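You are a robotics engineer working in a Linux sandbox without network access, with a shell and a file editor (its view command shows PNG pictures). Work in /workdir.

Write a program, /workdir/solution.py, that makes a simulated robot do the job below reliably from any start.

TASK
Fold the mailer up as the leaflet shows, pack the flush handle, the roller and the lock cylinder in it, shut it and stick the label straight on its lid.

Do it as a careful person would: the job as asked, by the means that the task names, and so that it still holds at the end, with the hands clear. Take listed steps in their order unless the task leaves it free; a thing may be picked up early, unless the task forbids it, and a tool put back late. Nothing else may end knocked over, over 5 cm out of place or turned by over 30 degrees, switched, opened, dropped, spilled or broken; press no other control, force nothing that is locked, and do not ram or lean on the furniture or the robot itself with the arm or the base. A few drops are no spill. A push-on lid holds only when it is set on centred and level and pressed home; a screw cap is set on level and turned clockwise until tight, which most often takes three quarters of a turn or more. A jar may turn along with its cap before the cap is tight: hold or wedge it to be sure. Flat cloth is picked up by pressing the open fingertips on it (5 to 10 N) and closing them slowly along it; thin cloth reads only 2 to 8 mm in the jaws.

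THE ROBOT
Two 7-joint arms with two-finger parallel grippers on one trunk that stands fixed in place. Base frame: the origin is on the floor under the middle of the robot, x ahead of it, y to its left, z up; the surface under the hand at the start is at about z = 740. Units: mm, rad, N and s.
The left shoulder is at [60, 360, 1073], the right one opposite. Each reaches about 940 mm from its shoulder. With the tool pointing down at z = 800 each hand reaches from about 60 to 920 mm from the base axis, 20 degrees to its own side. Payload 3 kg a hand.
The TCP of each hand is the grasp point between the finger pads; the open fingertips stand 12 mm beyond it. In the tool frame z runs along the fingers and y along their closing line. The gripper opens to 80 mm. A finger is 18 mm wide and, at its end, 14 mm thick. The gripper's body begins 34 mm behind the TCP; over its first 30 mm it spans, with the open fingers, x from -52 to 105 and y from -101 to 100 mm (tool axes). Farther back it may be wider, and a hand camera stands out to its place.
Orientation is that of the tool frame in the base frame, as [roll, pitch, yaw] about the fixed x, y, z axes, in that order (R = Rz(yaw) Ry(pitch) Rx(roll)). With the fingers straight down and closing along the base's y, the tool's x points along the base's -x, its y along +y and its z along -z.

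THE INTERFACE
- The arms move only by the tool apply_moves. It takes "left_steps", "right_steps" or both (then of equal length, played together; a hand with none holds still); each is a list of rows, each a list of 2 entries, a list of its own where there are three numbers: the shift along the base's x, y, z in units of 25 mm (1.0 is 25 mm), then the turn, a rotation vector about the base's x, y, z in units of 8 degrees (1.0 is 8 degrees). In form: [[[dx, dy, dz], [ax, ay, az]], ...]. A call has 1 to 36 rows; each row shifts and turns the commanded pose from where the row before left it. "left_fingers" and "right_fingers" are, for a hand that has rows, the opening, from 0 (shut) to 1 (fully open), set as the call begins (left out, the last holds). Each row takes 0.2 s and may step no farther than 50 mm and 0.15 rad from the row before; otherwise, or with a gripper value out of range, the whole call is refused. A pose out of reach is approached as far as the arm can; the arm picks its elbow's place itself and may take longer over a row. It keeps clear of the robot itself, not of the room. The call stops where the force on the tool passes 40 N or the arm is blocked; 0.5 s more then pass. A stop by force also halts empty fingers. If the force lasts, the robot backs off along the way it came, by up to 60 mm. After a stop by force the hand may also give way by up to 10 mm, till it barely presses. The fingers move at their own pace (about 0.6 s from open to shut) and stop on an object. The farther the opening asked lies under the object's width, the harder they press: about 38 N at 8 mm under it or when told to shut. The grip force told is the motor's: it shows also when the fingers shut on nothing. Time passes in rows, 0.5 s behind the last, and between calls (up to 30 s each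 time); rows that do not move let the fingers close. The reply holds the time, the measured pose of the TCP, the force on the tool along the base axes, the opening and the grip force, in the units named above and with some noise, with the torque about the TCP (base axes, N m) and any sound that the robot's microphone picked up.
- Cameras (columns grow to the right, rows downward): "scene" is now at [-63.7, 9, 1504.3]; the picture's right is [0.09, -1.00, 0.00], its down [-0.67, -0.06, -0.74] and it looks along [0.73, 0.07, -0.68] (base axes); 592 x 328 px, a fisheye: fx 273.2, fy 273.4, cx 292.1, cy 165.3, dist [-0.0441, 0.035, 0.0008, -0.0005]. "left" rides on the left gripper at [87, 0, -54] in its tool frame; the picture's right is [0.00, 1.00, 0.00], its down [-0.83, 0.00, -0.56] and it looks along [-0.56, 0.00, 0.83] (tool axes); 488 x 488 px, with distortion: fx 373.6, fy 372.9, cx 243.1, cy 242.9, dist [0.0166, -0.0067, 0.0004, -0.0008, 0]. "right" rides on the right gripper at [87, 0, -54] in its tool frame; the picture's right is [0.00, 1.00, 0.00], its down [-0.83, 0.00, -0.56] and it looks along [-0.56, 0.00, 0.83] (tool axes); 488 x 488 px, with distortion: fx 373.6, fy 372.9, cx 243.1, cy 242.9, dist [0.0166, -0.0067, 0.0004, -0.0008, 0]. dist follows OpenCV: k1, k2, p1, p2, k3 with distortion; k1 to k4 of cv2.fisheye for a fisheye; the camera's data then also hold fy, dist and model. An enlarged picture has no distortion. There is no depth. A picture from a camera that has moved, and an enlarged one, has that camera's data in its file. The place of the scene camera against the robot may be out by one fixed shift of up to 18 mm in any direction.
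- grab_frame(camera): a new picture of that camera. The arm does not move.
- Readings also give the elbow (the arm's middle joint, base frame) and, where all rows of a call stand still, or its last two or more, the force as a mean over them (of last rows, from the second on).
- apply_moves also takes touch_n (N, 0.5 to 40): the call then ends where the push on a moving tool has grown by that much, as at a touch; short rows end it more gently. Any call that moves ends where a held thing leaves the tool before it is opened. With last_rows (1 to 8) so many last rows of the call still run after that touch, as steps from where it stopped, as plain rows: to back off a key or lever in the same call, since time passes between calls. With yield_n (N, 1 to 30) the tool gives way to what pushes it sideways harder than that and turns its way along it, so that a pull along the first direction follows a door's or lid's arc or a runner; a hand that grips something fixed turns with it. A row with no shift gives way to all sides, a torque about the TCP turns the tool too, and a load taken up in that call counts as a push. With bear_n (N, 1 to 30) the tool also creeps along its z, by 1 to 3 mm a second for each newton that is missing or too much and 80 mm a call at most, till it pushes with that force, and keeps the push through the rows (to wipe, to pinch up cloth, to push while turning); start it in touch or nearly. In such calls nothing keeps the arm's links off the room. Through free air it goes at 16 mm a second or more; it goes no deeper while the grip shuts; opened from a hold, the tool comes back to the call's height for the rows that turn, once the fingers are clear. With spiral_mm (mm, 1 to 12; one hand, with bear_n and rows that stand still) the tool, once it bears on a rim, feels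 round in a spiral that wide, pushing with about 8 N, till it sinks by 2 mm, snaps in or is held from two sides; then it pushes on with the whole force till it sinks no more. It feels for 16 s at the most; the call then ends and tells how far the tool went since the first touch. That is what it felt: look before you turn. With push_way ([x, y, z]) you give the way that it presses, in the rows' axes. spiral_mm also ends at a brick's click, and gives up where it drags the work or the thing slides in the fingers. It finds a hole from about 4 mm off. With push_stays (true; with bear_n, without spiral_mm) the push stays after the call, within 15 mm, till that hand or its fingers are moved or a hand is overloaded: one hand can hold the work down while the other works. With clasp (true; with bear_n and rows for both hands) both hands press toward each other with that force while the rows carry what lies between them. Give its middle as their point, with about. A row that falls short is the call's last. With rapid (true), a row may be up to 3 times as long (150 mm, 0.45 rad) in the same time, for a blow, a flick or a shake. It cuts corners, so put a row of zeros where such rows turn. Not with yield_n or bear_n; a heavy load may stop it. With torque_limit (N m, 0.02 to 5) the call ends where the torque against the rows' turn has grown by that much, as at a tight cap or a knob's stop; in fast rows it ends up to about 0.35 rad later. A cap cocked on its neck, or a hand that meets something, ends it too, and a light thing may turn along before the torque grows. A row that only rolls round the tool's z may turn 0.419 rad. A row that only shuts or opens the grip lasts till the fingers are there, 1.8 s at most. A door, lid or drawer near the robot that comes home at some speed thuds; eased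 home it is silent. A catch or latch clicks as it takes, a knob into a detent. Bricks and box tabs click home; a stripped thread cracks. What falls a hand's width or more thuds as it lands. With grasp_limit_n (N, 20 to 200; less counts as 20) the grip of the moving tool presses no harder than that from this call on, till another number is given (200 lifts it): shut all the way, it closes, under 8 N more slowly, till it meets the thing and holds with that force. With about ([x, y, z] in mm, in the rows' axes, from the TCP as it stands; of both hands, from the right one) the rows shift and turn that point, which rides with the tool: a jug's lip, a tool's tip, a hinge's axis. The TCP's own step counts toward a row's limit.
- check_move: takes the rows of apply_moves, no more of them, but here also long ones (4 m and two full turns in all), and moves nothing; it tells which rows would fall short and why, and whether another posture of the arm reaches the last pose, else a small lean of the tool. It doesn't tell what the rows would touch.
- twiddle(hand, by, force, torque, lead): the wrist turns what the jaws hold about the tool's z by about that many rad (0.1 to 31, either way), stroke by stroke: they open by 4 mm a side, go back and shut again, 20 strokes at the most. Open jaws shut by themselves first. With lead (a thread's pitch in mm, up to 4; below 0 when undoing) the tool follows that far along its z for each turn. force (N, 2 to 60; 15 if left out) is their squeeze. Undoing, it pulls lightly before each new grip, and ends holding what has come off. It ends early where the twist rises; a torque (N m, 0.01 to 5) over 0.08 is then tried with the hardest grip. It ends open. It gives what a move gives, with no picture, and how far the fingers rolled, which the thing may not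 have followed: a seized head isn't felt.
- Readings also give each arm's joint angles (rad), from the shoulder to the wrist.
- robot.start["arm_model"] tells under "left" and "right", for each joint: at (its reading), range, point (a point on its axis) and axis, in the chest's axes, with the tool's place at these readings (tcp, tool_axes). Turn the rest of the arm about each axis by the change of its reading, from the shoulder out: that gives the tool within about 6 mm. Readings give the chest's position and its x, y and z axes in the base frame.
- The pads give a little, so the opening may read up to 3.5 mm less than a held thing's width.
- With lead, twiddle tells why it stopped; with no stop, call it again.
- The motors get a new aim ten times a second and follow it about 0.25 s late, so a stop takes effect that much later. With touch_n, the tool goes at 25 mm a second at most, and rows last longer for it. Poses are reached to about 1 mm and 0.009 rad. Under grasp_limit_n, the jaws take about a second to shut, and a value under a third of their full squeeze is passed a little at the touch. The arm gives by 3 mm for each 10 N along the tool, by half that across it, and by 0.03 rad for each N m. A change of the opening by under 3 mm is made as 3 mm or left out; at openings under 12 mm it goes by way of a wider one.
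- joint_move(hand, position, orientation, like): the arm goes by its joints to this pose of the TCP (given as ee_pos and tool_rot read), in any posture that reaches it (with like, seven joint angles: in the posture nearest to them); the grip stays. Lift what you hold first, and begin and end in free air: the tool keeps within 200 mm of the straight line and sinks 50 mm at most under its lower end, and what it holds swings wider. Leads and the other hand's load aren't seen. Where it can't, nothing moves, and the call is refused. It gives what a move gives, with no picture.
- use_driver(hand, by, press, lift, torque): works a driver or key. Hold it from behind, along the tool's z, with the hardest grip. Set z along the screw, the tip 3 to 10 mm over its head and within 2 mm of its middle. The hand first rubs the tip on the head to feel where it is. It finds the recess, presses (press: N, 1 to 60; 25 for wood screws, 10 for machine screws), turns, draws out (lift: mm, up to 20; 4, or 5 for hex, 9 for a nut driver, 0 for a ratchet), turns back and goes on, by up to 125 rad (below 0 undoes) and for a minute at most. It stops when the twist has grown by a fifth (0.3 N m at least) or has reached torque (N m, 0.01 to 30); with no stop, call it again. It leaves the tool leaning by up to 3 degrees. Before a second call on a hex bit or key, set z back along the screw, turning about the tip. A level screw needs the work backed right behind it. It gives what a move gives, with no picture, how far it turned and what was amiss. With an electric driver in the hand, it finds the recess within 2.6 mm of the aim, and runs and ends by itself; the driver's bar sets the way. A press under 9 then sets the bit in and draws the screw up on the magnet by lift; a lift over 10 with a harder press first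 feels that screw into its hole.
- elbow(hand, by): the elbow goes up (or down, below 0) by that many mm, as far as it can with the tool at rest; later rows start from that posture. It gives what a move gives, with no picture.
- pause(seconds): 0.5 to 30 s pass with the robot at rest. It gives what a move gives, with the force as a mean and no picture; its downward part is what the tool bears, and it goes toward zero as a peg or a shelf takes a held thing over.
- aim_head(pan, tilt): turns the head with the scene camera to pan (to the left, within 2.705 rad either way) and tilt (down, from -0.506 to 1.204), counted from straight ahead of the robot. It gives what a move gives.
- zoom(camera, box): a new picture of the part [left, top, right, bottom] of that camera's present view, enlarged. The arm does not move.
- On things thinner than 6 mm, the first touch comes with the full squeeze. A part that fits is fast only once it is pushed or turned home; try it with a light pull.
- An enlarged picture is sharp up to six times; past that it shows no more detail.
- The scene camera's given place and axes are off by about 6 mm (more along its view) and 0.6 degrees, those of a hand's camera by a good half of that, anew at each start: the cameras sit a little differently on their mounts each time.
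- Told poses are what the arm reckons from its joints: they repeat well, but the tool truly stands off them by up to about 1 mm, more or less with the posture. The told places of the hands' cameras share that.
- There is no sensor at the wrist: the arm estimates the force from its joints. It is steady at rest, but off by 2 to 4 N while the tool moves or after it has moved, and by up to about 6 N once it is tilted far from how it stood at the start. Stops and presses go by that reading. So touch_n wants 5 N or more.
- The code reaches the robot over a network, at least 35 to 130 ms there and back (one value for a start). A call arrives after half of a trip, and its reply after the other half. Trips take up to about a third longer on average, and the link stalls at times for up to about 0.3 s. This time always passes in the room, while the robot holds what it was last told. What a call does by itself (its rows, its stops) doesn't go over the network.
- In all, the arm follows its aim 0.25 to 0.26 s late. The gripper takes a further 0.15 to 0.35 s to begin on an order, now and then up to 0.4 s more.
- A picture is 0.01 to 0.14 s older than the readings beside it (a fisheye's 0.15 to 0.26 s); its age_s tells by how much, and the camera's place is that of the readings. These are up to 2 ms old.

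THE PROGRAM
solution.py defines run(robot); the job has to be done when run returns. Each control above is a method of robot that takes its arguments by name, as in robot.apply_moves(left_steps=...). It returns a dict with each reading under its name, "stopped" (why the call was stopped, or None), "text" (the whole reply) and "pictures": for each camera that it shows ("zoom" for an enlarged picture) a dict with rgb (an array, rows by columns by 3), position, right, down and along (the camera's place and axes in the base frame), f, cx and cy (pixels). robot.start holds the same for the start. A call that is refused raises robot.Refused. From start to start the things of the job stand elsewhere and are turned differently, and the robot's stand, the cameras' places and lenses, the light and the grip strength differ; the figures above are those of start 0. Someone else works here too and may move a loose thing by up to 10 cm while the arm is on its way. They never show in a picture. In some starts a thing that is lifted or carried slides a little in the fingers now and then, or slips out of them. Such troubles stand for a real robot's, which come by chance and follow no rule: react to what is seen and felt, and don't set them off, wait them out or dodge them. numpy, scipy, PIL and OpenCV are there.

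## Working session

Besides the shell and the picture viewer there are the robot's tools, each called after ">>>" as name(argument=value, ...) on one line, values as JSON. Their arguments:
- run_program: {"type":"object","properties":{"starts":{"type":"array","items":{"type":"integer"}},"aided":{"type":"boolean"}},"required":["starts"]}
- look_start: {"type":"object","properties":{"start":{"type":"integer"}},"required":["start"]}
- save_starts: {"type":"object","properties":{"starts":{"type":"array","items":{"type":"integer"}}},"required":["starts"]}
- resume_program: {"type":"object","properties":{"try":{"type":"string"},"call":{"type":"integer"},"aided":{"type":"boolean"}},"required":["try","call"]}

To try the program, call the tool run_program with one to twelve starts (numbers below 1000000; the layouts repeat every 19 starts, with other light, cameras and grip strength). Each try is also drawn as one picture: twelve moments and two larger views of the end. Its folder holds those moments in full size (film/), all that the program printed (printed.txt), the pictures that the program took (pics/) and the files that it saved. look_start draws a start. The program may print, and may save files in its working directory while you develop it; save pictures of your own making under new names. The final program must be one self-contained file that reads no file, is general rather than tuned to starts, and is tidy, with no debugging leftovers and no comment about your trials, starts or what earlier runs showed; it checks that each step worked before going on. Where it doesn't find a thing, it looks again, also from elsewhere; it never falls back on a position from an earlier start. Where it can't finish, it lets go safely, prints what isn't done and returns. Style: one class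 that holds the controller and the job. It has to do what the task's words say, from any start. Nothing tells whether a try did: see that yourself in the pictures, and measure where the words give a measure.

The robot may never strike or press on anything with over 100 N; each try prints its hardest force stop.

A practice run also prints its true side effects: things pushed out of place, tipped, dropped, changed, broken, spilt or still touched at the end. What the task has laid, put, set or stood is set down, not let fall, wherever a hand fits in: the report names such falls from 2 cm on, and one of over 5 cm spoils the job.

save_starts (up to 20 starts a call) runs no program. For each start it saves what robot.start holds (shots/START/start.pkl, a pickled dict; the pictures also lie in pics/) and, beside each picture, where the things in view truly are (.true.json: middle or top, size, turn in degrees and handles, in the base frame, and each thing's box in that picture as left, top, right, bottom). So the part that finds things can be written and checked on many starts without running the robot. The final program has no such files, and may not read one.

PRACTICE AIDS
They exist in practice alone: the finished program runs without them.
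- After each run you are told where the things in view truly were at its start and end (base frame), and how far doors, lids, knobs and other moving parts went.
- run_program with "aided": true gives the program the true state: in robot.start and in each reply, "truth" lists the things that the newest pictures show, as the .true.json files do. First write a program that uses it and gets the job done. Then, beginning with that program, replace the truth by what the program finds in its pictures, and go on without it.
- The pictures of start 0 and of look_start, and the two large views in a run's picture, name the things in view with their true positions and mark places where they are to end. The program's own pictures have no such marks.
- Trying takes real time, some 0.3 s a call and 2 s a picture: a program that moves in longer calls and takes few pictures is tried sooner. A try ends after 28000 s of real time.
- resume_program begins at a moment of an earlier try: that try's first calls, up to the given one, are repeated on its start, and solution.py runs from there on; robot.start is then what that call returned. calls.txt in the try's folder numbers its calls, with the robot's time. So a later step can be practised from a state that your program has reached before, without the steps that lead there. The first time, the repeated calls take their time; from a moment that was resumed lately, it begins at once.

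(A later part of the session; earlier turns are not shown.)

```bash
cd /workdir && sed -n 420,880p solution.py
```

```text
        eases = []
        for pose in self.route(hand, last, path[0]) + path[1:]:
            joints, ease = self.follow(hand, joints, map(self.to_base, between(last, pose, stride(last, pose, 70, 0.25))))
            last, eases = pose, eases + [ease]
        return np.minimum.accumulate(eases)[-len(path):]

    def ease(self, hand, path, posture=None):
        return self.eases(hand, path, posture)[-1]

    def postures(self, hand, path):
        """Pairs of ease and posture (None for the present one) for a path, the best first."""
        ranks = [(self.ease(hand, path) + 0.05, None)]
        ranks += [(self.ease(hand, path, posture), posture) for posture in POSTURES]
        return sorted(ranks, key=lambda rank: -rank[0])

    def best_ease(self, hand, path, enough=0.6):
        best = -np.inf
        for posture in (None, *POSTURES):
            if best < enough:
                best = max(best, self.ease(hand, path, posture))
        return min(best, enough)

    def parking(self, hand):
        """A pose at the mailer's side, where a hand hides nothing."""
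        out = max(400 - SIDE[hand] * self.state['y'], 400)
        return self.to_work((vec(480, -SIDE[hand] * out, TABLE + 240), NEUTRAL))

    def parked_joints(self, hand, posture):
        start = self.arm_pose(hand, posture)[0], NEUTRAL
        return self.follow(hand, posture, between(start, self.to_base(self.parking(hand)), 5))[0]

    def park_in(self, hand, posture):
        """From free air, take an arm by its joints to its parking place, by way of other postures if need be."""
        position, rot = self.to_base(self.parking(hand))
        for goal in (step for via in (posture, *POSTURES[:3], POSTURES[0]) for step in (via, posture)):
            with suppress(self.robot.Refused):
                self.take(self.robot.joint_move(hand=hand, position=position.tolist(),
                                                orientation=rot.as_euler('xyz').tolist(),
                                                like=self.parked_joints(hand, goal).tolist()))
                if goal is posture:
                    break
        self.settle(hand)

    # ---- moving

    def spread(self, paths, step, spin):
        """Both hands' paths in the base frame, equally long and cut into short steps."""
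        paths = {hand: [self.to_base(pose) for pose in listed(path)] for hand, path in paths.items()}
        last, poses = dict(self.aim), {hand: [] for hand in HANDS}
        for i in range(max(map(len, paths.values()), default=1)):
            goal = {**last, **{hand: path[min(i, len(path) - 1)] for hand, path in paths.items()}}
            count = max(stride(last[hand], goal[hand], step, spin) for hand in HANDS)
            for hand in HANDS:
                poses[hand] += between(last[hand], goal[hand], count)
            last = goal
        return poses

    def rows(self, poses):
        """The rows that lead both hands from their aims through poses of the base frame."""
        return {hand + '_steps': [[((after[0] - before[0]) / 25).tolist(),
                                   ((after[1] * before[1].inv()).as_rotvec(degrees=True) / 8).tolist()]
                                  for before, after in zip([self.aim[hand], *path], path)]
                for hand, path in poses.items()}

    def move(self, paths=None, jaws=None, step=45, spin=0.14, wait=0, strict=True, loose=False, **options):
        """Lead hands along paths (hand: a pose or a list of poses) with these jaw openings.

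        wait adds still rows at the end. A move that is stopped or falls short raises
        Trouble, or returns False if it is not strict. In a loose move, card is meant to
        slide in the fingers, and that does not end it.
        """
        poses = self.spread(paths or {}, step, spin)
        fingers = {hand + '_fingers': width / 80 for hand, width in (jaws or {}).items()}
        for hand in HANDS:
            poses[hand] += poses[hand][-1:] * wait
        while poses['left']:
            part, done = {hand: poses[hand][:36] for hand in HANDS}, 36
            self.take(self.robot.apply_moves(**self.rows(part), **fingers, **options))
            self.aim = {hand: part[hand][-1] for hand in HANDS}
            slip = re.search(r'row (\d+).*left the tool', self.reading['stopped'] or '')
            short = [hand for hand in HANDS if f'{hand} hand out of reach' in self.reading['text']]
            lags = any(stride(self.measured(hand), self.aim[hand], *((7, 0.05) if hand in short else (16, 1))) > 1
                       for hand in HANDS)
            if slip and loose:
                self.settle(*HANDS)
                done = max(int(slip[1]) - 1, 1)
            elif self.reading['stopped'] or lags:
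                self.settle(*HANDS)
                if strict:
                    raise Trouble(self.reading['stopped'] or 'a hand fell short of its way')
                return False
            self.settle(*short)
            poses, fingers = {hand: poses[hand][done:] for hand in HANDS}, {}
        return True

    def can_reach(self, paths):
        """Whether the robot itself finds no fault with going to and along some paths."""
        paths = {hand: self.route(hand, self.now(hand), path[0]) + path[:0:-(len(path) // 16 + 1)][::-1]
                 for hand, path in paths.items()}
        reply = self.robot.check_move(**self.rows(self.spread(paths, 1e4, 1.5)))
        return not any(reply.get(hand + ' hand would fall short') for hand in HANDS)

    def route(self, hand, start, goal, height=None):
        """Up, across with all of the hand over a height, and down; the wrist never winds up."""
        if height is None:
            height = max(self.mailer_points()[:, 2].max() - TABLE + 25, LABEL_CARRIED if self.hold else LABEL_HEIGHT + 25)
        ends = [self.to_base(start), self.to_base(goal)]
        rolls, leans, middle = [], [], 70 * SIDE[hand]
        for _, rot in ends:
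            _, _, z, w = (rot * NEUTRAL.inv()).as_quat()
            rolls.append(middle + wrap(2 * np.degrees(np.arctan2(z, w)) - middle))
            leans.append((rot * NEUTRAL.inv() * turn('z', -rolls[-1])).as_rotvec())
        poses = []
        for share in np.linspace(0, 1, 5):
            position, roll, lean = (a + (b - a) * share for a, b in ([p for p, _ in ends], rolls, leans))
            rot = Rotation.from_rotvec(lean) * turn('z', roll) * NEUTRAL
            lack = TABLE + height - (position + rot.apply(HAND_HULL))[:, 2].min()
            poses.append(self.to_work(self.uncramped(shifted((position, rot), dz=max(lack, 0)))))
        return poses + [goal]

    def from_shoulder(self, hand, pose):
        """The way from a shoulder to the wrist, for a pose of the base frame."""
        return back(pose, WRIST)[0] - self.chest - self.arms[hand]['point'][0]

    def uncramped(self, pose):
        """A pose of the base frame, moved outward if its wrist is too near a shoulder."""
        way = min((self.from_shoulder(hand, pose) for hand in HANDS), key=np.linalg.norm)
        level = np.linalg.norm(way[:2])
        lack = max(np.sqrt(max(340 ** 2 - way[2] ** 2, 0)) - level, 0)
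        return shifted(pose, *(way[:2] * lack / level))

    def suit(self, hand, path):
        """Give an arm a posture in which it follows a path with ease; returns whether it can.

        With the label in hand, the arm keeps its posture if it may.
        """
        if self.ease(hand, path) > (0.2 if self.hold else 0.95) and self.can_reach({hand: path}):
            return True
        first, *others = [posture for _, posture in self.postures(hand, path)]
        for posture in (first, *others[:2], first):
            if posture is not None:
                self.park(hand)
                self.park_in(hand, posture)
            if self.can_reach({hand: path}):
                return True
        return False

    def go(self, goals, jaws=None):
        self.move({hand: self.route(hand, self.now(hand), goal) for hand, goal in goals.items()}, jaws)
        self.settle(*goals)

    def travel(self, paths, jaws=None):
        """Take hands through free air to the first poses of their paths, in postures that suit the rest."""
        for hand, path in paths.items():
            self.suit(hand, listed(path))
        self.go({hand: listed(path)[0] for hand, path in paths.items()}, jaws)

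    def parked(self, hand):
        return stride(self.now(hand), self.parking(hand), 40, 0.1) == 1

    def park(self, *hands):
        routes = {hand: self.route(hand, self.now(hand), self.parking(hand)) for hand in hands if not self.parked(hand)}
        if routes and not self.move(routes, strict=False):
            for hand in routes:
                if self.reading['stopped'] or self.now(hand)[0][2] < 110:
                    raise Trouble('a hand cannot get clear')
                self.park_in(hand, POSTURES[0])
        self.settle(*routes)

    def let_go(self, hand, opening=30, distance=70):
        self.move(jaws={hand: opening}, wait=2, loose=True)
        self.move({hand: back(self.now(hand), distance)}, step=20, loose=True)

    # ---- pictures

    def picture(self, camera, around=None):
        """A new picture of a camera; with around, one enlarged to hold these points."""
        if around is None:
            view = dict(self.robot.grab_frame(camera=camera)['pictures'][camera])
        else:
            pixels = project(self.corrected(self.overview), around)[0].reshape(-1, 2)
            height, width = self.overview['rgb'].shape[:2]
            low = np.clip(pixels.min(0), 0, (width - 40, height - 40))
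            high = np.clip(pixels.max(0), low + 39, (width - 1, height - 1))
            reply = self.robot.zoom(camera=camera, box=[int(v) for v in (*low, *high)])
            view = dict(reply['pictures']['zoom'])
        return self.prepare(view, camera)

    def prepare(self, view, camera):
        view['camera'] = camera
        view['axes'] = np.stack([view['right'], view['down'], view['along']], 1).astype(float)
        view['position'] = np.array(view['position'], float)
        view['chroma'] = chroma(view['rgb'])
        view['hidden'] = self.robot_mask(view)
        return view

    def corrected(self, view, state=None):
        """A picture's camera with the error of its mount taken out."""
        error = [(state or self.state)[view['camera'], i] for i in range(6)]
        twist = Rotation.from_rotvec(error[3:], degrees=True).as_matrix()
        return {**view, 'position': view['position'] + view['axes'] @ error[:3],
                'axes': view['axes'] @ twist}

    def robot_mask(self, view):
        """The pixels that the arms and hands may cover."""
        camera = self.corrected(view)
        parts = []
        for hand in HANDS:
            position, rot = self.measured(hand)
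            boxes = hand_boxes(self.reading[hand + '_opening'])
            own = hand == view['camera']
            parts += [position + rot.apply(corners(vec(*low) - 2, vec(*high) + 2))
                      for low, high in (boxes[:4] if own else boxes)]
            if not own:
                _, _, rates, joints = self.arm_pose(hand, self.joints(hand))
                shoulder, upper, elbow, wrist = joints[[0, 2, 3, 5]]
                bend, forearm, flex = rates[3:, 3:6].T
                links = [(shoulder, upper, 75), (elbow - 60 * bend, elbow + 60 * bend, 68), (elbow, wrist, 66),
                         (wrist + 340 * forearm, wrist, 68), (wrist + 78 * SIDE[hand] * flex, wrist + 200 * forearm, 62),
                         (wrist, position - rot.apply([0, 0, WRIST]), 60),
                         (*position - rot.apply([[0, 0, 240], [0, 0, 130]]), 56)]
                parts += [np.concatenate([start + BALL * radius, end + BALL * radius]) for start, end, radius in links]
        mask = np.zeros(view['rgb'].shape[:2], np.uint8)
        for part in parts:
            pixels, depth = project(camera, part)
            if depth.min() > 10:
                fill(mask, pixels, convex=True)
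        return mask > 0

    def cardness(self, view):
        """1 where a picture has the colour of card, 0 for the table's, else not a number."""
        if 'card' not in view:
            tint = view['chroma'][..., :2] - self.table_tint[view['camera']]
            level = (tint @ CARD_TINT / (CARD_TINT @ CARD_TINT)).astype(np.float32)
            vivid = cv2.morphologyEx(np.uint8(level > 2.8), cv2.MORPH_OPEN, np.ones((5, 5)))
            unknown = view['hidden'] | (cv2.dilate(vivid, np.ones((7, 7))) > 0)
            view['card'] = np.where(unknown, np.nan, np.clip(level, 0, 1)).astype(np.float32)
        return view['card']

    def from_above(self, view, image, grid, height=0.0, outside=0.0):
        """An image as it falls on the points (rows, columns, 2) of a level plane."""
        points = np.dstack([grid, np.full(grid.shape[:2], TABLE + height)])
        pixels, depth = project(self.corrected(view), points)
        pixels[depth < 10] = -10
        return sample(image, pixels, outside)

    def learn_tint(self, view):
        """Take the table's colour in this camera from the two commonest colours on it."""
        colours = self.from_above(view, view['chroma'], MAP, outside=np.nan)
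        seen = self.from_above(view, np.uint8(~view['hidden']), MAP) > 0
        colours = colours[seen & np.isfinite(colours).all(-1)]
        bins = np.arange(-0.3, 0.6, 0.01)
        counts = cv2.GaussianBlur(np.histogram2d(*colours[:, :2].T, [bins, bins])[0], (0, 0), 1.2)
        both = counts * np.roll(counts, -np.round(CARD_TINT / 0.01).astype(int), (0, 1))
        tint = bins[list(np.unravel_index(both.argmax(), both.shape))] + 0.005
        table = colours[np.linalg.norm(colours[:, :2] - tint, axis=1) < 0.03]
        self.table_tint[view['camera']] = np.median(table[:, :2], 0)
        self.table_light[view['camera']] = np.median(table[:, 2])

    # ---- the mailer in pictures

    def mailer_points(self):
        frames = panel_frames(self.state)
        return np.concatenate([panel_points(frames, name, panel[3]) for name, panel in PANELS.items()])

    @staticmethod
    def silhouette(camera, frames):
        mask = np.zeros(camera['rgb'].shape[:2], np.uint8)
        for name, panel in PANELS.items():
            faces = [panel_points(frames, name, panel[3], face) for face in (-1, 1)]
            pixels, depth = project(camera, np.concatenate(faces))
            if depth.min() > 10:
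                fill(mask, pixels, convex=True)
        return mask

    def learn_backdrop(self, view):
        """Note what looks like card or its cuts, but isn't, in an enlarged picture of the head's."""
        mailer = cv2.dilate(self.silhouette(self.corrected(view), panel_frames(self.state)), np.ones((15, 15)))
        lookalike = ((self.cardness(view) > 0.5) | (self.darkness(view) > 0.2)) & (mailer == 0)
        self.backdrop = cv2.dilate(np.uint8(lookalike), np.ones((3, 3))), homography(view)

    def mailer_picture(self, margin=35):
        view = self.picture('scene', self.mailer_points()[:, None] + corners((-margin, -margin, 0), (margin, margin, 0)))
        if self.backdrop:
            mask, to_pixels = self.backdrop
            view['hidden'] |= cv2.warpPerspective(mask, homography(view) @ np.linalg.inv(to_pixels),
                                                  view['hidden'].shape[::-1]) > 0
        return view

    def search_mailer(self, view, yaws):
        """Find the mailer anywhere on the table; returns whether it was found."""
        card = np.nan_to_num(2 * self.from_above(view, self.cardness(view), MAP, outside=np.nan) - 1)
        half = 100
        card = np.pad(card, half).astype(np.float32)
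        eye = self.corrected(view)['position']
        best = (-np.inf, None, None)
        for yaw in yaws:
            frames = panel_frames({**self.state, 'yaw': yaw})
            shape = np.zeros((2 * half + 1,) * 2, np.uint8)
            for name, panel in PANELS.items():
                points = panel_points(frames, name, panel[3]) - eye
                points = eye + points * (TABLE - eye[2]) / points[:, 2:]
                fill(shape, (points[:, 1::-1] - (self.state['y'], self.state['x'])) / CELL + half)
            rim = cv2.dilate(shape, np.ones((7, 7))) - shape
            template = (shape.astype(np.float32) - rim) / float(shape.sum() + rim.sum())
            _, score, _, (column, row) = cv2.minMaxLoc(cv2.matchTemplate(card, template, cv2.TM_CCORR))
            if score > best[0]:
                best = (score, MAP[row, column], yaw)
        if best[0] > 0.3:
            self.state.update(x=float(best[1][0]), y=float(best[1][1]), yaw=wrap(best[2]))
        return best[0] > 0.5

    def darkness(self, view):
        """How much each pixel lies on a thin dark line, as the card's flutes are where cut."""
        if 'dark' not in view:
            dip = cv2.morphologyEx(view['chroma'][..., 2], cv2.MORPH_BLACKHAT, np.ones((9, 9)))
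            dip = cv2.GaussianBlur(np.clip((dip - 0.08) / 0.4, 0, 1), (0, 0), 1)
            view['dark'] = np.where(view['hidden'], np.nan, dip).astype(np.float32)
        return view['dark']

    @staticmethod
    def flutes_in_sight(eye, frames, slant=0.0):
        """Which rim points lie on cuts across the flutes that face the eye, unhidden by any panel.

        Panels that are seen edge on, to within the sine slant, don't count.
        """
        points = rim_points(frames)
        rays = eye - points
        facing, broadside = ((way * rays).sum(1) / np.linalg.norm(rays, axis=1) for way in (
            rim_points(frames, 0, RIM_OUTS) - points, rim_points(frames, 2 / CARD) - points))
        rows = np.flatnonzero(CUT & (np.abs(RIM_OUTS[:, 1]) > 0.6) & (facing > 0.4) & (np.abs(broadside) >= slant))
        for name, (rot, shift) in frames.items():
            start, ray = (points[rows] - shift) @ rot, rays[rows] @ rot
            share = -start[:, 2] / (ray[:, 2] + 1e-9)
            hit = (start + share[:, None] * ray)[:, :2]
            rows = rows[~((share > 0.004) & inside(PANELS[name][3], hit, -2))]
        return rows

    def match_edges(self, view, state, reach, skip):
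        """Pair points of the mailer's silhouette and of its dark cuts with such edges near them."""
        camera, frames = self.corrected(view, state), panel_frames(state)
        (inner, depth), (outer, _), (ahead, _) = (
            project(camera, rim_points(frames, *values)) for values in ((1,), (-1,), (1, RIM_OUTS[:, ::-1] * (1, -1))))
        across = (ahead - inner)[:, ::-1] * (1, -1)
        across /= np.linalg.norm(across, axis=1, keepdims=True) + 1e-9
        rows, normal = np.tile(np.arange(len(inner)), 2), np.concatenate([across, -across])
        face = np.where(((inner - outer)[rows] * normal).sum(1) > 0, 1, -1)
        pixel = np.where(face[:, None] > 0, inner[rows], outer[rows])
        beyond = sample(self.silhouette(camera, frames), pixel[:, None] + normal[:, None] * vec(2.5, 4.5)[:, None], 1)
        cuts = self.flutes_in_sight(camera['position'], frames) if view['camera'] == 'scene' else rows[:0]
        keep = (beyond.max(1) == 0) & (depth[rows] > 30)
        rows, normal, face, pixel = (np.concatenate([values[keep], more]) for values, more in (
            (rows, cuts), (normal, across[cuts]), (face, 0 * cuts), (pixel, (inner + outer)[cuts] / 2)))
        if not len(rows):
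            return None
        scale = camera['f'] / depth[rows]
        span = int(np.ceil(reach * np.median(scale))) + 1
        offsets = np.arange(-span, span + 1.0)
        line = pixel[:, None] + normal[:, None] * offsets[:, None]
        fall = sum(weight * sign * sample(self.cardness(view), line - normal[:, None] * sign * k, np.nan)
                   for k, weight in ((1, 0.4), (2, 0.4), (3, 0.2)) for sign in (1, -1))
        along = normal[:, None, ::-1] * (1, -1) * scale[:, None, None]
        dark = sum(sample(self.darkness(view), line + along * k, np.nan) for k in (-2.5, 0, 2.5)) / 2
        strength = np.where(face[:, None] == 0, dark, fall)
        strength[np.isin(RIM_PANELS[rows], list(skip))] = np.nan
        seen = np.isfinite(strength[:, span])
        strength = np.nan_to_num(strength)
        peak = np.clip((strength * (1 - 0.3 * (offsets / span) ** 2)).argmax(1), 1, 2 * span - 1)
        low, top, high = (strength[np.arange(len(peak)), peak + k] for k in (-1, 0, 1))
        found = (top > 0.4) & (top >= np.maximum(low, high)) & (np.minimum(low, high) > 0)
        shift = offsets[peak] + 0.5 * (high - low) / np.maximum(2 * top - low - high, 1e-3)
        return {'view': view, 'rows': rows[found], 'face': face[found], 'seen': seen.sum(),
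                'normal': normal[found] / scale[found, None], 'pixel': (pixel + normal * shift[:, None])[found]}

    def edge_errors(self, matches, state):
        """How far, in mm, each matched point lies off its edge."""
        frames, errors = panel_frames(state), []
        middle = rim_points(frames)
        inward = rim_points(frames, 1) - middle
        for match in matches:
            points = middle[match['rows']] + inward[match['rows']] * match['face'][:, None]
            pixels = project(self.corrected(match['view'], state), points)[0]
            errors.append(((pixels - match['pixel']) * match['normal']).sum(1))
        return np.concatenate(errors)

    def fit(self, views, doubt, reaches, skip=()):
        """Fit the values named in doubt (name: likely error) to the edges in some pictures.

        The panels in skip don't count. Returns the share of the edges in sight that were met.
        """
        keys, spread = list(doubt), np.array(list(doubt.values()), float)
        state, change = dict(self.state), np.zeros(len(keys))

        def changed(by):
            return {**self.state, **{k: self.state[k] + v for k, v in zip(keys, by * spread)}}

        for reach in reaches:
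            matches = [m for m in (self.match_edges(view, state, reach, skip) for view in views) if m]
            if sum(len(m['rows']) for m in matches) < 10:
                return 0.0
            errors = self.edge_errors(matches, state)
            slopes = np.stack([(self.edge_errors(matches, changed(change + step)) - errors) / 0.01
                               for step in 0.01 * np.eye(len(keys))], 1)
            step = np.zeros(len(keys))
            for width in np.geomspace(reach, reach / 4, 6):
                weights = 0.5 / (1 + ((errors + slopes @ step) / width) ** 2) ** 2
                information = slopes.T @ (slopes * weights[:, None]) + np.eye(len(keys))
                step = -np.linalg.solve(information, slopes.T @ (weights * errors) + change)
            change = change + step
            state = changed(change)
        self.state = state
        return (np.abs(errors + slopes @ step) < 1.8).sum() / max(sum(m['seen'] for m in matches), 1)

    def agreement(self, view, state):
        """How well a picture bears out a state, as an area in square mm."""
        camera, frames = self.corrected(view), panel_frames(state)
        pixels, depth = project(camera, rim_points(frames))
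        card = np.nansum(2 * self.cardness(view)[self.silhouette(camera, frames) > 0] - 1)
        pixels = pixels[self.flutes_in_sight(camera['position'], frames, 0.06)]
        pixels = pixels[np.unique(pixels // 4, axis=0, return_index=True)[1]]
        if 'near dark' not in view:
            view['near dark'] = cv2.dilate(np.nan_to_num(self.darkness(view), nan=0.25), np.ones((3, 3)))
        dark = (np.minimum(sample(view['near dark'], pixels[None], 0.25), 0.5) - 0.25).sum() if len(pixels) else 0
        return card * (depth.mean() / camera['f']) ** 2 + 120 * dark

    def scan(self, views, name):
        """Try all angles of a crease, and take another if the pictures clearly ask for it."""
        now = self.state[name]
        least, most = (-75, 110) if 'front ear' in name else {'lid': (-99, 93), 'tilt': (0, 40)}.get(name, (-3, 110))
        angles = [now, *np.arange(least, most, 3.0)]
        self.state[name] = max(angles, key=lambda angle: -abs(angle - now) - 60 * (angle != now) + sum(
            self.agreement(view, {**self.state, name: angle}) for view in views))

    def measure(self, views, changed=()):
        """Fit the mailer to some pictures; the creases named as changed may stand at any angle.

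        Returns the share of the edges in sight that were met.
        """
        place = {'x': 5, 'y': 5, 'yaw': 2}
        moved = set(changed)
        for name in CREASES:
            if PANELS[name][0] in moved:
                moved.add(name)
        self.fit(views, place, (10, 5), moved)
        for name in changed:
            self.scan(views, name)
        creases = {name: 3 for name in CREASES if name not in self.locked}
        return self.fit(views, {**place, **creases, **dict.fromkeys(changed, 6)}, (6, 3, 2))

    # ---- the other things in pictures

    def looks_like(self, view, name):
        """How much each pixel has the colour of an item or of the label's header, from 0 to 1."""
        red, yellow = np.moveaxis(view['chroma'][..., :2] - self.table_tint[view['camera']], -1, 0)
        red = red + 0.16 * (view['rgb'][..., 0] > 245)  # where the red is clipped, it is redder than it seems
        light = view['chroma'][..., 2] - self.table_light[view['camera']]
        if name == 'roller':
            match = over(red, 0.33) * over(yellow, 0.13)
        elif name == 'lock cylinder':
            glare = over(view['chroma'][..., 2], np.log(232), 0.04) * over(light, 0.15)
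            match = np.maximum(over(yellow, 0.36) * over(-red, -0.36), glare)
```

```bash
cd /workdir && sed -n 880,1330p solution.py
```

```text
            match = np.maximum(over(yellow, 0.36) * over(-red, -0.36), glare)
        elif name == 'flush handle':
            grey = over(-yellow, 0.08, 0.03) * over(-light, 0.0)
            match = np.maximum(over(-light, 0.95, 0.3) * over(-yellow - 0.1 * light, 0.04, 0.05), grey)
            match = np.maximum(match, over(red, 0.5) * over(-yellow, -0.3))
        else:
            match = over(-yellow, 0.5, 0.15)
        return match

    @staticmethod
    def placed(points, place):
        """Points of a thing's own frame in the base frame, for its place (x, y, yaw)."""
        return turn('z', place[2]).apply(points) + (place[0], place[1], TABLE)

    def search_patch(self, view, image, patches, height, likely):
        """The best place for a pattern of level rectangles (x0, y0, x1, y1, weight) in an image."""
        image = np.where(view['hidden'], 0, 2 * image - 1).astype(np.float32)
        half = 24
        plan = np.pad(self.from_above(view, cv2.GaussianBlur(image, (0, 0), 1), MAP, height), half)
        best = (-np.inf, None)
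        for yaw in range(0, 360, 6):
            template = np.zeros((2 * half + 1,) * 2, np.float32)
            for x0, y0, x1, y1, weight in patches:
                points = turn('z', yaw).apply([(x0, y0, 0), (x1, y0, 0), (x1, y1, 0), (x0, y1, 0)])
                area = np.zeros(template.shape, np.uint8)
                fill(area, points[:, 1::-1] / CELL + half)
                template[area > 0] = weight
            scores = cv2.matchTemplate(plan, template / np.abs(template).sum(), cv2.TM_CCORR)
            _, score, _, (column, row) = cv2.minMaxLoc(scores * likely)
            if score > best[0]:
                best = (score, vec(*MAP[row, column], yaw))
        return best

    def fit_outline(self, view, image, shape, guess, spread):
        """Fit the outline of shape(values), a convex set of points, to a bright patch.

        Returns the values and the contrast along the outline, which is 1 at best.
        """
        camera = self.corrected(view)
        image = np.where(view['hidden'], np.nan, image).astype(np.float32)
        scale = camera['f'] / max(project(camera, shape(guess))[1].mean(), 30)

        def contrast(values, width):
            hull = cv2.convexHull(project(camera, shape(values))[0].astype(np.float32))[:, 0]
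            sides = np.roll(hull, -1, 0) - hull
            lengths = np.linalg.norm(sides, axis=1)
            inward = sides[:, ::-1] * (-1, 1) / (lengths[:, None] + 1e-9)
            points = hull[:, None] + sides[:, None] * np.linspace(0.03, 0.97, 20)[:, None]
            steps = [sample(image, points + inward[:, None] * depth, np.nan)
                     - sample(image, points - inward[:, None] * depth, np.nan)
                     for depth in width * vec(0.25, 0.6, 1)]
            return np.nan_to_num(np.mean(steps, 0)).mean(1) @ lengths / lengths.sum()

        values = np.array(guess, float)
        for width, share in ((max(6 * scale, 4), 1), (max(2 * scale, 2.5), 0.3)):
            simplex = np.vstack([values, values + np.diag(spread) * share])
            result = minimize(lambda v: -contrast(v, width), values, method='Nelder-Mead',
                              options={'initial_simplex': simplex, 'xatol': 0.05, 'fatol': 1e-3})
            values = result.x
        return values, -result.fun

    def find_item(self, view, name, likely):
        """The place (x, y, yaw) of an item in a picture, or None; likely weights the table's spots."""
        length, width, height = ITEMS[name]
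        image = self.looks_like(view, name)
        size = int(view['f'] / np.linalg.norm(view['position'] - (*self.items.get(name, (480, 0))[:2], TABLE)) * 11)
        image = cv2.morphologyEx(image, cv2.MORPH_CLOSE, cv2.getStructuringElement(cv2.MORPH_ELLIPSE, (size | 1,) * 2))
        x, y = length / 2, width / 2
        patches = [(-x - 16, -y - 16, x + 16, y + 16, -1), (-x - 4, -y - 4, x + 4, y + 4, 0), (-x, -y, x, y, 2)]
        score, guess = self.search_patch(view, image, patches, height / 2, likely)
        if score < 0.52:
            return None
        cut = 4 if name == 'lock cylinder' else 0
        body = np.concatenate([corners((-x, cut - y, 0), (x, y - cut, height)), corners((-x, -y, cut), (x, y, height - cut))])
        place, contrast = self.fit_outline(view, image, lambda v: self.placed(body, v), guess, (3, 3, 4))
        return place if contrast > 0.33 else None

    def find_label(self, view, height, likely=1):
        """The place of the label where it lies level at a height, or None.

        The paper is brighter in blue than the table, by more or less with the camera's exposure.
        """
        x, y = LABEL[0] / 2, LABEL[1] / 2
        sheet, strip = (points + (0, 0, height) for points in (lattice((-x, -y), (x, y)), lattice((-36, 32), (36, 44), 3)))
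        header, camera = self.looks_like(view, 'header'), view['camera']
        blue = view['chroma'] @ (0, -1, 1) + self.table_tint[camera][1] - self.table_light[camera]
        best = (0.5, None)
        for level in (0.1, 0.18, 0.3):
            paper = cv2.morphologyEx(np.maximum(header, over(blue, level, level / 2.5)), cv2.MORPH_CLOSE, np.ones((7, 7)))
            score, guess = self.search_patch(
                view, paper, [(-x - 12, -y - 12, x + 12, y + 12, -2), (-x, -y, x, y, 1)], height, likely)
            if score > 0.45:
                place, contrast = self.fit_outline(view, paper, lambda v: self.placed(sheet, v), guess, (3, 3, 4))
                for place in (place, place + (0, 0, 180)):
                    printed = sample(header, project(self.corrected(view), self.placed(strip, place))[0][None]).mean()
                    if printed > 0.1 and contrast + printed / 4 > best[0]:
                        best = (contrast + printed / 4, place)
        return best[1]

    def feeder(self, margin=5):
        """The spots of the table under the feeder and its label."""
        mask = np.zeros(MAP.shape[:2], np.uint8)
        outline = corners((-60 - margin, -21 - margin, 0), (60 + margin, 97 + margin, 0))
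        self.paint(mask, self.placed([*outline, (-38, -45 - margin, 0), (38, -45 - margin, 0)], self.label))
        return mask > 0

    def map_table(self, view):
        """Find the table's near edge, and how far each spot is from things that must stay."""
        red, yellow, light = np.moveaxis(self.from_above(view, view['chroma'], MAP, outside=np.nan), -1, 0)
        rows, columns = MAP[:, 0, 0], MAP[0, :, 1]
        profile = np.nanmedian(np.nan_to_num(light[:, np.abs(columns - self.state['y']) < 450]), 1)
        rise = np.roll(profile, -3) - np.roll(profile, 1)
        rise[(rows < rows[4]) | (rows > self.state['x'])] = 0
        strong = np.flatnonzero(rise > min(0.2, 0.5 * rise.max()))
        self.edge = rows[strong[-1]] + CELL
        tint = np.dstack([red, yellow]) - self.table_tint['scene']
        level = np.clip(tint @ CARD_TINT / (CARD_TINT @ CARD_TINT), 0, 1.3)
        odd = np.linalg.norm(tint - level[..., None] * CARD_TINT, axis=-1)
        free = np.uint8((odd < 0.05) & (np.abs(light - self.table_light['scene'] + 0.1) < 0.5))
        for name, place in self.items.items():
            x, y = ITEMS[name][0] / 2 + 25, ITEMS[name][1] / 2 + 25
            self.paint(free, self.placed(corners((-x, -y, 0), (x, y, 0)), place))
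        self.paint(free, self.placed(BLANK * 1.03, [self.state[k] for k in ('x', 'y', 'yaw')]))
        free = cv2.morphologyEx(free, cv2.MORPH_CLOSE, np.ones((2, 2)))
        free[(rows < self.edge + 12)[:, None] | self.feeder()] = 0
        free = cv2.morphologyEx(free, cv2.MORPH_OPEN, np.ones((5, 5)))
        labels = cv2.connectedComponents(free, connectivity=4)[1]
        table = labels == np.bincount(labels[free > 0]).argmax()
        clear = np.uint8(table | (rows < self.edge + 24)[:, None])
        seam = np.flatnonzero(table.sum(0) > 40)[-1]
        wider = clear.copy()
        wider[:, seam - 4:seam + 9] = 1
        self.room, self.head_room = (
            CELL * (cv2.distanceTransform(area, cv2.DIST_L2, 5) - cv2.distanceTransform(1 - area, cv2.DIST_L2, 5))
            for area in (clear, wider))

    @staticmethod
    def cells(points):
        return (np.asarray(points)[..., 1::-1] - MAP[0, 0, ::-1]) / CELL

    def paint(self, mask, points):
        """Paint the hull of some points of the base frame into a mask of the table."""
        fill(mask, self.cells(points), convex=True)

    def least(self, field, points):
        """The least value that a map of the table has at some points."""
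        return float(sample(field, self.cells(points).reshape(1, -1, 2)).min())

    # ---- taking stock

    def view_from(self, hand, target, rot, distance):
        """A picture by a hand's camera that looks at a point from a distance."""
        self.travel({hand: at(target, rot, CAMERA_PLACE + distance * CAMERA_VIEW)})
        return self.picture(hand)

    def survey(self):
        """Find the flat blank, and measure on it how the three cameras sit on their mounts."""
        mounts = {(hand, i): 3.5 if i < 3 else 0.35 for hand in HANDS for i in range(6)}
        head = {('scene', i): 20 if i < 3 else 0.8 for i in range(6)}
        place = {'x': 10, 'y': 10, 'yaw': 4}
        self.state.update(dict.fromkeys([*mounts, *head], 0.0))
        self.take(self.robot.aim_head(pan=-0.1, tilt=0.95))
        self.park(*HANDS)
        self.overview = self.picture('scene')
        self.learn_tint(self.overview)
        found = self.search_mailer(self.overview, range(0, 360, 5))
        views = []
        for hand in HANDS:
            for roll in (-55, 55):
                self.work_in(*self.placed([0, 50, 0], self.mailer_place())[:2], -90)
                views.append(self.view_from(hand, (0, 0, 0), turn('z', roll * SIDE[hand]) * turn('x', -20) * ACROSS, 420))
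                if roll < 0:
                    self.learn_tint(views[-1])
                    found = self.search_mailer(views[-1], self.state['yaw'] + (vec(-4, 0, 4) if found else np.arange(0, 360, 5)))
            self.park(hand)
        self.fit(views, {**place, **mounts}, (14, 8, 4, 2))
        true = dict(self.state)
        views.append(self.mailer_picture(70))
        self.search_mailer(views[-1], [true['yaw']])
        shift = vec(true['x'] - self.state['x'], true['y'] - self.state['y'], 0) @ views[-1]['axes']
        self.state = {**true, **{('scene', i): shift[i] for i in range(3)}}
        self.fit(views[-1:], head, (14, 8, 4))
        self.fit(views, {**place, **mounts, **head}, (3, 2, 2))
        if min(self.fit([view], {'x': 0.1}, (3,)) for view in views) < 0.35:
            raise Trouble('the pictures do not agree on the blank')
        self.learn_backdrop(self.table_picture())

    def look(self, changed=(), more=()):
        """Measure where the mailer is and how it is folded, with more pictures if there are any."""
        before = dict(self.state)
        for reach, least in ((0, 0.62), (45, 0.45), (180, 0.55)):
            if reach:
                self.search_mailer(self.mailer_picture(160), before['yaw'] + np.arange(-reach, reach + 1, 3))
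            if self.measure([self.mailer_picture(), *more], changed) >= least:
                return self.work_on_mailer()
            self.state = dict(before)
        raise Trouble('the mailer does not look as it should')

    def unmoved(self):
        """Whether the mailer is where it was, as far as a new picture shows it."""
        before, place = dict(self.state), self.mailer_place()
        view = self.mailer_picture()
        pixels = project(self.corrected(view), rim_points(panel_frames(self.state)))[0]
        if sample(np.uint8(view['hidden']), pixels[None]).mean() > 0.8:
            return True
        share = self.fit([view], {'x': 5, 'y': 5, 'yaw': 2}, (10, 5, 3))
        drift = apart(self.mailer_place(), place)
        self.state = before
        return share > 0.55 and drift < 5

    def approach(self, paths, jaws=None):
        """Travel to the mailer; unless another hand holds it, see that it is still there."""
        self.travel(paths, jaws)
        if all(hand in paths or self.parked(hand) for hand in HANDS) and not self.unmoved():
            place = self.mailer_place()
            self.park(*paths)
            self.look()
            if apart(self.mailer_place(), place) > 15:
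                raise Trouble('the mailer has been moved')
            self.travel(paths)

    def table_picture(self):
        return self.picture('scene', corners((220, -620, TABLE), (840, 440, TABLE)))

    def seek(self, name, find, hand):
        """Look for a thing with the head's camera, then with a hand's from several places."""
        self.park(*HANDS)
        for arm in HANDS:
            if -SIDE[arm] * self.reading[arm + '_elbow'][1] < 320:
                self.park_in(arm, POSTURES[0])
        place = find(self.table_picture())
        for x, y in ((450, 320), (680, 320), (500, 0)):
            if place is None:
                point, rot = self.to_work((vec(x, -SIDE[hand] * y, TABLE), turn('y', 20) * NEUTRAL))
                place = find(self.view_from(hand, point, rot, 420))
                self.park(hand)
        if place is None:
            raise Trouble(f'the {name} is not in sight')
        return place

    def seek_label(self):
        self.label = self.seek('label', partial(self.find_label, height=LABEL_HEIGHT), 'right')

    def seek_item(self, name):
        self.items[name] = self.seek(name, partial(self.find_item, name=name, likely=self.open_ground()), 'left')

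    def find_things(self):
        """Find the label and the items, and map the free part of the table."""
        self.seek_label()
        self.overview = self.picture('scene')
        self.map_table(self.overview)
        for name in ITEMS:
            self.seek_item(name)
        self.map_table(self.overview)

    def open_ground(self):
        """The spots in the left arm's reach where an item may lie: on the free table or in its small gaps."""
        in_reach = np.linalg.norm(MAP - self.arms['left']['point'][0][:2], axis=-1) < 810
        return (self.room > -22) & (MAP[..., 0] > self.edge) & in_reach & ~self.feeder(10)

    # ---- making room

    def make_room(self):
        """Clear the blank's way, and turn it so that its lid points away from the robot."""
        self.find_things()
        way, self.work = self.plan_places()
        self.stage = way[-1]
        self.clear_way(way, self.work)
        self.slide_blank(way)
        if apart(self.mailer_place(), self.stage) > 20:
            raise Trouble('the blank did not get to its place')

    def hand_room(self, pose):
        """How far a hand that works low down keeps from the things that must stay."""
        position, rot = pose
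        return self.least(self.head_room, position + rot.apply(HAND_POINTS))

    def best_place(self, places, needs, cost):
        """Of places for the mailer, a cheap one that leaves room for it and the hands."""
        def worth(place):
            room = min(self.least(self.room, self.placed(BLANK_POINTS, place)),
                       self.least(self.head_room, self.placed(needs, place)))
            return 20 * min(room, 10) - cost(place)
        return max(places, key=worth)

    def plan_places(self):
        """Choose where the first fold is made, where the rest, and the blank's way there."""
        start = self.mailer_place()
        front = self.edge + 84
        places = [vec(x, y, -90) for x in np.arange(front, max(front, 475) + 1, 10) for y in range(-200, 141, 10)]
        work = self.best_place(places, WORK_LANES, lambda p: abs(p[0] - 458) + 0.5 * abs(p[1] + 18))
        places = [vec(max(work[0] + dx, front), y, yaw) for dx in (-40, 0, 40) for y in range(-160, 171, 10)
                  for yaw in range(-120, -59, 10)]
        if abs(wrap(start[2] + 90)) < 30 and start[0] > work[0] - 45:
            places.append(start)
        stage = self.best_place(places, SQUEEZE_LANES, lambda p: 0.5 * (
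            np.linalg.norm(p[:2] - work[:2]) + 3 * abs(p[2] + 90) + 120 * (p is not start)))
        if stage is start:
            return [start], work
        first, last = (vec(*self.placed(PIVOT, place)[:2], place[2]) for place in (start, stage))
        last[2] = first[2] + wrap(last[2] - first[2])
        vias = [first[:2] + (dx, dy) for dx in range(-120, 121, 20) for dy in range(-120, 161, 20)]
        ways = [[first, last]] + [[first, vec(*via, first[2]), vec(*via, last[2]), last]
                                  for via in vias if via[0] > self.edge + 130]

        def worth(way):
            room = np.array([self.least(self.room, self.placed(BLANK_POINTS, p)) for p in self.along(way)])
            length = np.linalg.norm(np.diff(way, axis=0)[:, :2], axis=1).sum()
            return 20 * min(room.min(), room[0], 14) + 20 * np.minimum(room, 14).mean() - 0.3 * length

        return self.along(max(ways, key=worth)), work

    def along(self, way):
        """The places of the blank as its pivot goes through some places, in short steps."""
        steps = [way[0]]
        for start, end in zip(way, way[1:]):
            count = int(np.ceil(max(np.linalg.norm((end - start)[:2]) / 20, abs(end[2] - start[2]) / 5)))
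            steps += list(np.linspace(start, end, count + 1)[1:])
        return [vec(*self.placed(-PIVOT, step)[:2], step[2]) for step in steps]

    def grasps(self, name, place, lean=0):
        """The two ways to take an item at a place, in the base frame, the easier for the wrist first."""
        _, lengthwise, offset = GRIPS[name]
        poses = []
        for half in (0, 180):
            camera = turn('z', place[2] + half + 90 * lengthwise).apply([1, 0, 0])
            poses.append(at(vec(*place[:2], TABLE + 5 + lean / 18) + offset * camera,
                            axes(sin(lean) * camera - (0, 0, cos(lean)), camera)))
        return sorted(poses, key=lambda pose: pose[1].apply([1, 0, 0]) @ vec(1, -1, 0))

    def grasp_room(self, name, pose):
        """How far the hand that takes an item keeps from the other things."""
        half = min(GRIPS[name][0] + 16, 80) / 2
        fingers = pose[0] + pose[1].apply([(x, s * y, 0) for x in (-10, 0, 10)
                                          for y in (half, half + 8, half + 16) for s in (-1, 1)])
        gaps = [self.hand_room(pose)]
        for other, place in self.items.items():
            if other != name:
                local = turn('z', -place[2]).apply(fingers - (*place[:2], 0))[:, :2]
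                gaps.append((np.abs(local) - item_extent(other)).max(1).min())
        return min(gaps)

    def item_room(self, field, name, place):
        x, y = item_extent(name)
        return self.least(field, self.placed([(u, v, 0) for u in (-x, 0, x) for v in (-y, y)], place))

    def cramped(self, name):
        """Whether an item lies too near the shoulder for an upright hand."""
        return all(np.linalg.norm(self.from_shoulder('left', pose)) < 325 for pose in self.grasps(name, self.items[name]))

    def keep_free(self, *areas):
        """Map how far each spot is from some areas, each the hull of points at a place."""
        taken = np.zeros(MAP.shape[:2], np.uint8)
        for points, place in areas:
            self.paint(taken, self.placed(points, place))
        self.off_way = CELL * cv2.distanceTransform(1 - taken, cv2.DIST_L2, 5)

    def clear_way(self, way, work):
        """Move aside the items that lie where the blank or the hands will pass."""
        carry = np.linspace(way[-1], vec(*work[:2], way[-1][2] + wrap(work[2] - way[-1][2])), 6)
        lanes = ((-300, -45), (300, 30)), ((-215, 0), (215, 190)), ((-150, -215), (150, 0))
        self.keep_free(*((BLANK, place) for place in (*way, *carry)), (lattice((-295, -25), (295, 25)), way[-1]),
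                       *((lattice(*lane), work) for lane in lanes))

        def handiness(name):
            room = max(self.grasp_room(name, pose) for pose in self.grasps(name, self.items[name]))
            return min(room, 10) + 0.01 * self.items[name][0]

        for _ in range(2 * len(ITEMS)):
            blocking = [name for name, place in self.items.items() if self.item_room(self.off_way, name, place) < 10]
            if not blocking:
                return
            self.set_aside(max(blocking, key=handiness))
        raise Trouble('items are still in the way of the blank')

    def spare_place(self, name, lean):
        """A place for an item that is out of the way and easy to take it from."""
        def footprint(item, place):
            return self.placed(lattice(-item_extent(item), item_extent(item), 15), place)

        def worth(place):
            off_way = self.item_room(self.off_way, name, place)
            room = min(off_way, self.item_room(self.room, name, place) + 6)
            if room < 14:
                return room - 1e5
            poses = [self.grasps(name, place, angle)[0] for angle in (0, lean)]
            stretches = [np.linalg.norm(self.from_shoulder('left', pose)) for pose in poses]
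            gap = np.linalg.norm(footprint(name, place)[:, None] - others, axis=-1).min()
            return (np.interp(self.grasp_room(name, poses[0]), (-50, 0, 12), (-1500, 0, 96))
                    + np.interp(gap, (0, 28, 45), (-3000, 0, 60)) + 3 * min(off_way, 30)
                    - np.interp(max(stretches), (670, 735, 835), (0, 200, 2000)) - 5 * max(390 - min(stretches), 0)
                    - 0.2 * np.linalg.norm(place[:2] - self.items[name][:2]))

        others = np.concatenate([footprint(*item) for item in self.items.items() if item[0] != name])
        return max((vec(x, y, yaw) for x in np.arange(self.edge + 40, 800, 20)
                    for y in np.arange(self.work[1], 460, 15) for yaw in range(0, 180, 30)), key=worth)

    def locate(self, name):
        """Find an item anew with the left hand's camera; returns how far off it was."""
        before = self.items[name]
        near = np.interp(np.linalg.norm(MAP - before[:2], axis=-1), (0, 125, 135), (1, 0.8, 0))
        place = self.find_item(self.picture('left'), name, near * self.open_ground())
        if place is None:
            self.seek_item(name)
            return np.inf
        self.items[name] = place
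        return max(np.linalg.norm((place - before)[:2]), abs(wrap((place - before)[2], 180)))

    def pick(self, name, onward, lean=0):
        """Take an item off the table with the left hand, which then is to go on along a path."""
        width = GRIPS[name][0]
        opening = min(width + 16, 80)

        def path(pose):
            return [back(pose, 100), pose, *onward(pose)]

        def nearest():
            return min(map(self.to_work, self.grasps(name, self.items[name], lean)),
                       key=lambda pose: (pose[1] * self.now('left')[1].inv()).magnitude())

        for _ in range(6):
            grasp = max(self.grasps(name, self.items[name], lean), key=lambda pose: (
                min(self.grasp_room(name, pose), 2) + 10 * self.best_ease('left', path(self.to_work(pose)))))
            self.travel({'left': path(self.to_work(grasp))}, {'left': opening})
            if self.locate(name) > 15:
                continue
            self.move({'left': back(nearest(), 40)})
            if self.locate(name) > 10:
                continue
            pose = nearest()
            self.move({'left': back(pose, 20)}, step=20)
            if self.move({'left': pose}, step=8, strict=False):
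                self.move(jaws={'left': 0}, wait=3)
                if width - 3 < self.opening('left') < width + 3 + 16 * (name == 'roller'):
                    self.taken = pose
                    return self.carry([shifted(pose, dz=30)], 15)
            self.let_go('left', opening, 60)
        raise Trouble(f'the {name} could not be taken')

    def carry(self, path, step=25):
        self.move({'left': path}, step=step, spin=0.1)
        if self.opening('left') < 10:
            raise Trouble('the item slipped out of the fingers')

    def set_down(self, pose):
        """Lower the item in hand until it is there or touches something."""
        self.move({'left': pose}, step=8, strict=False, touch_n=12)
        if self.now('left')[0][2] > pose[0][2] + 22:
            raise Trouble('something is in the way of the item')
        self.taken = None
```

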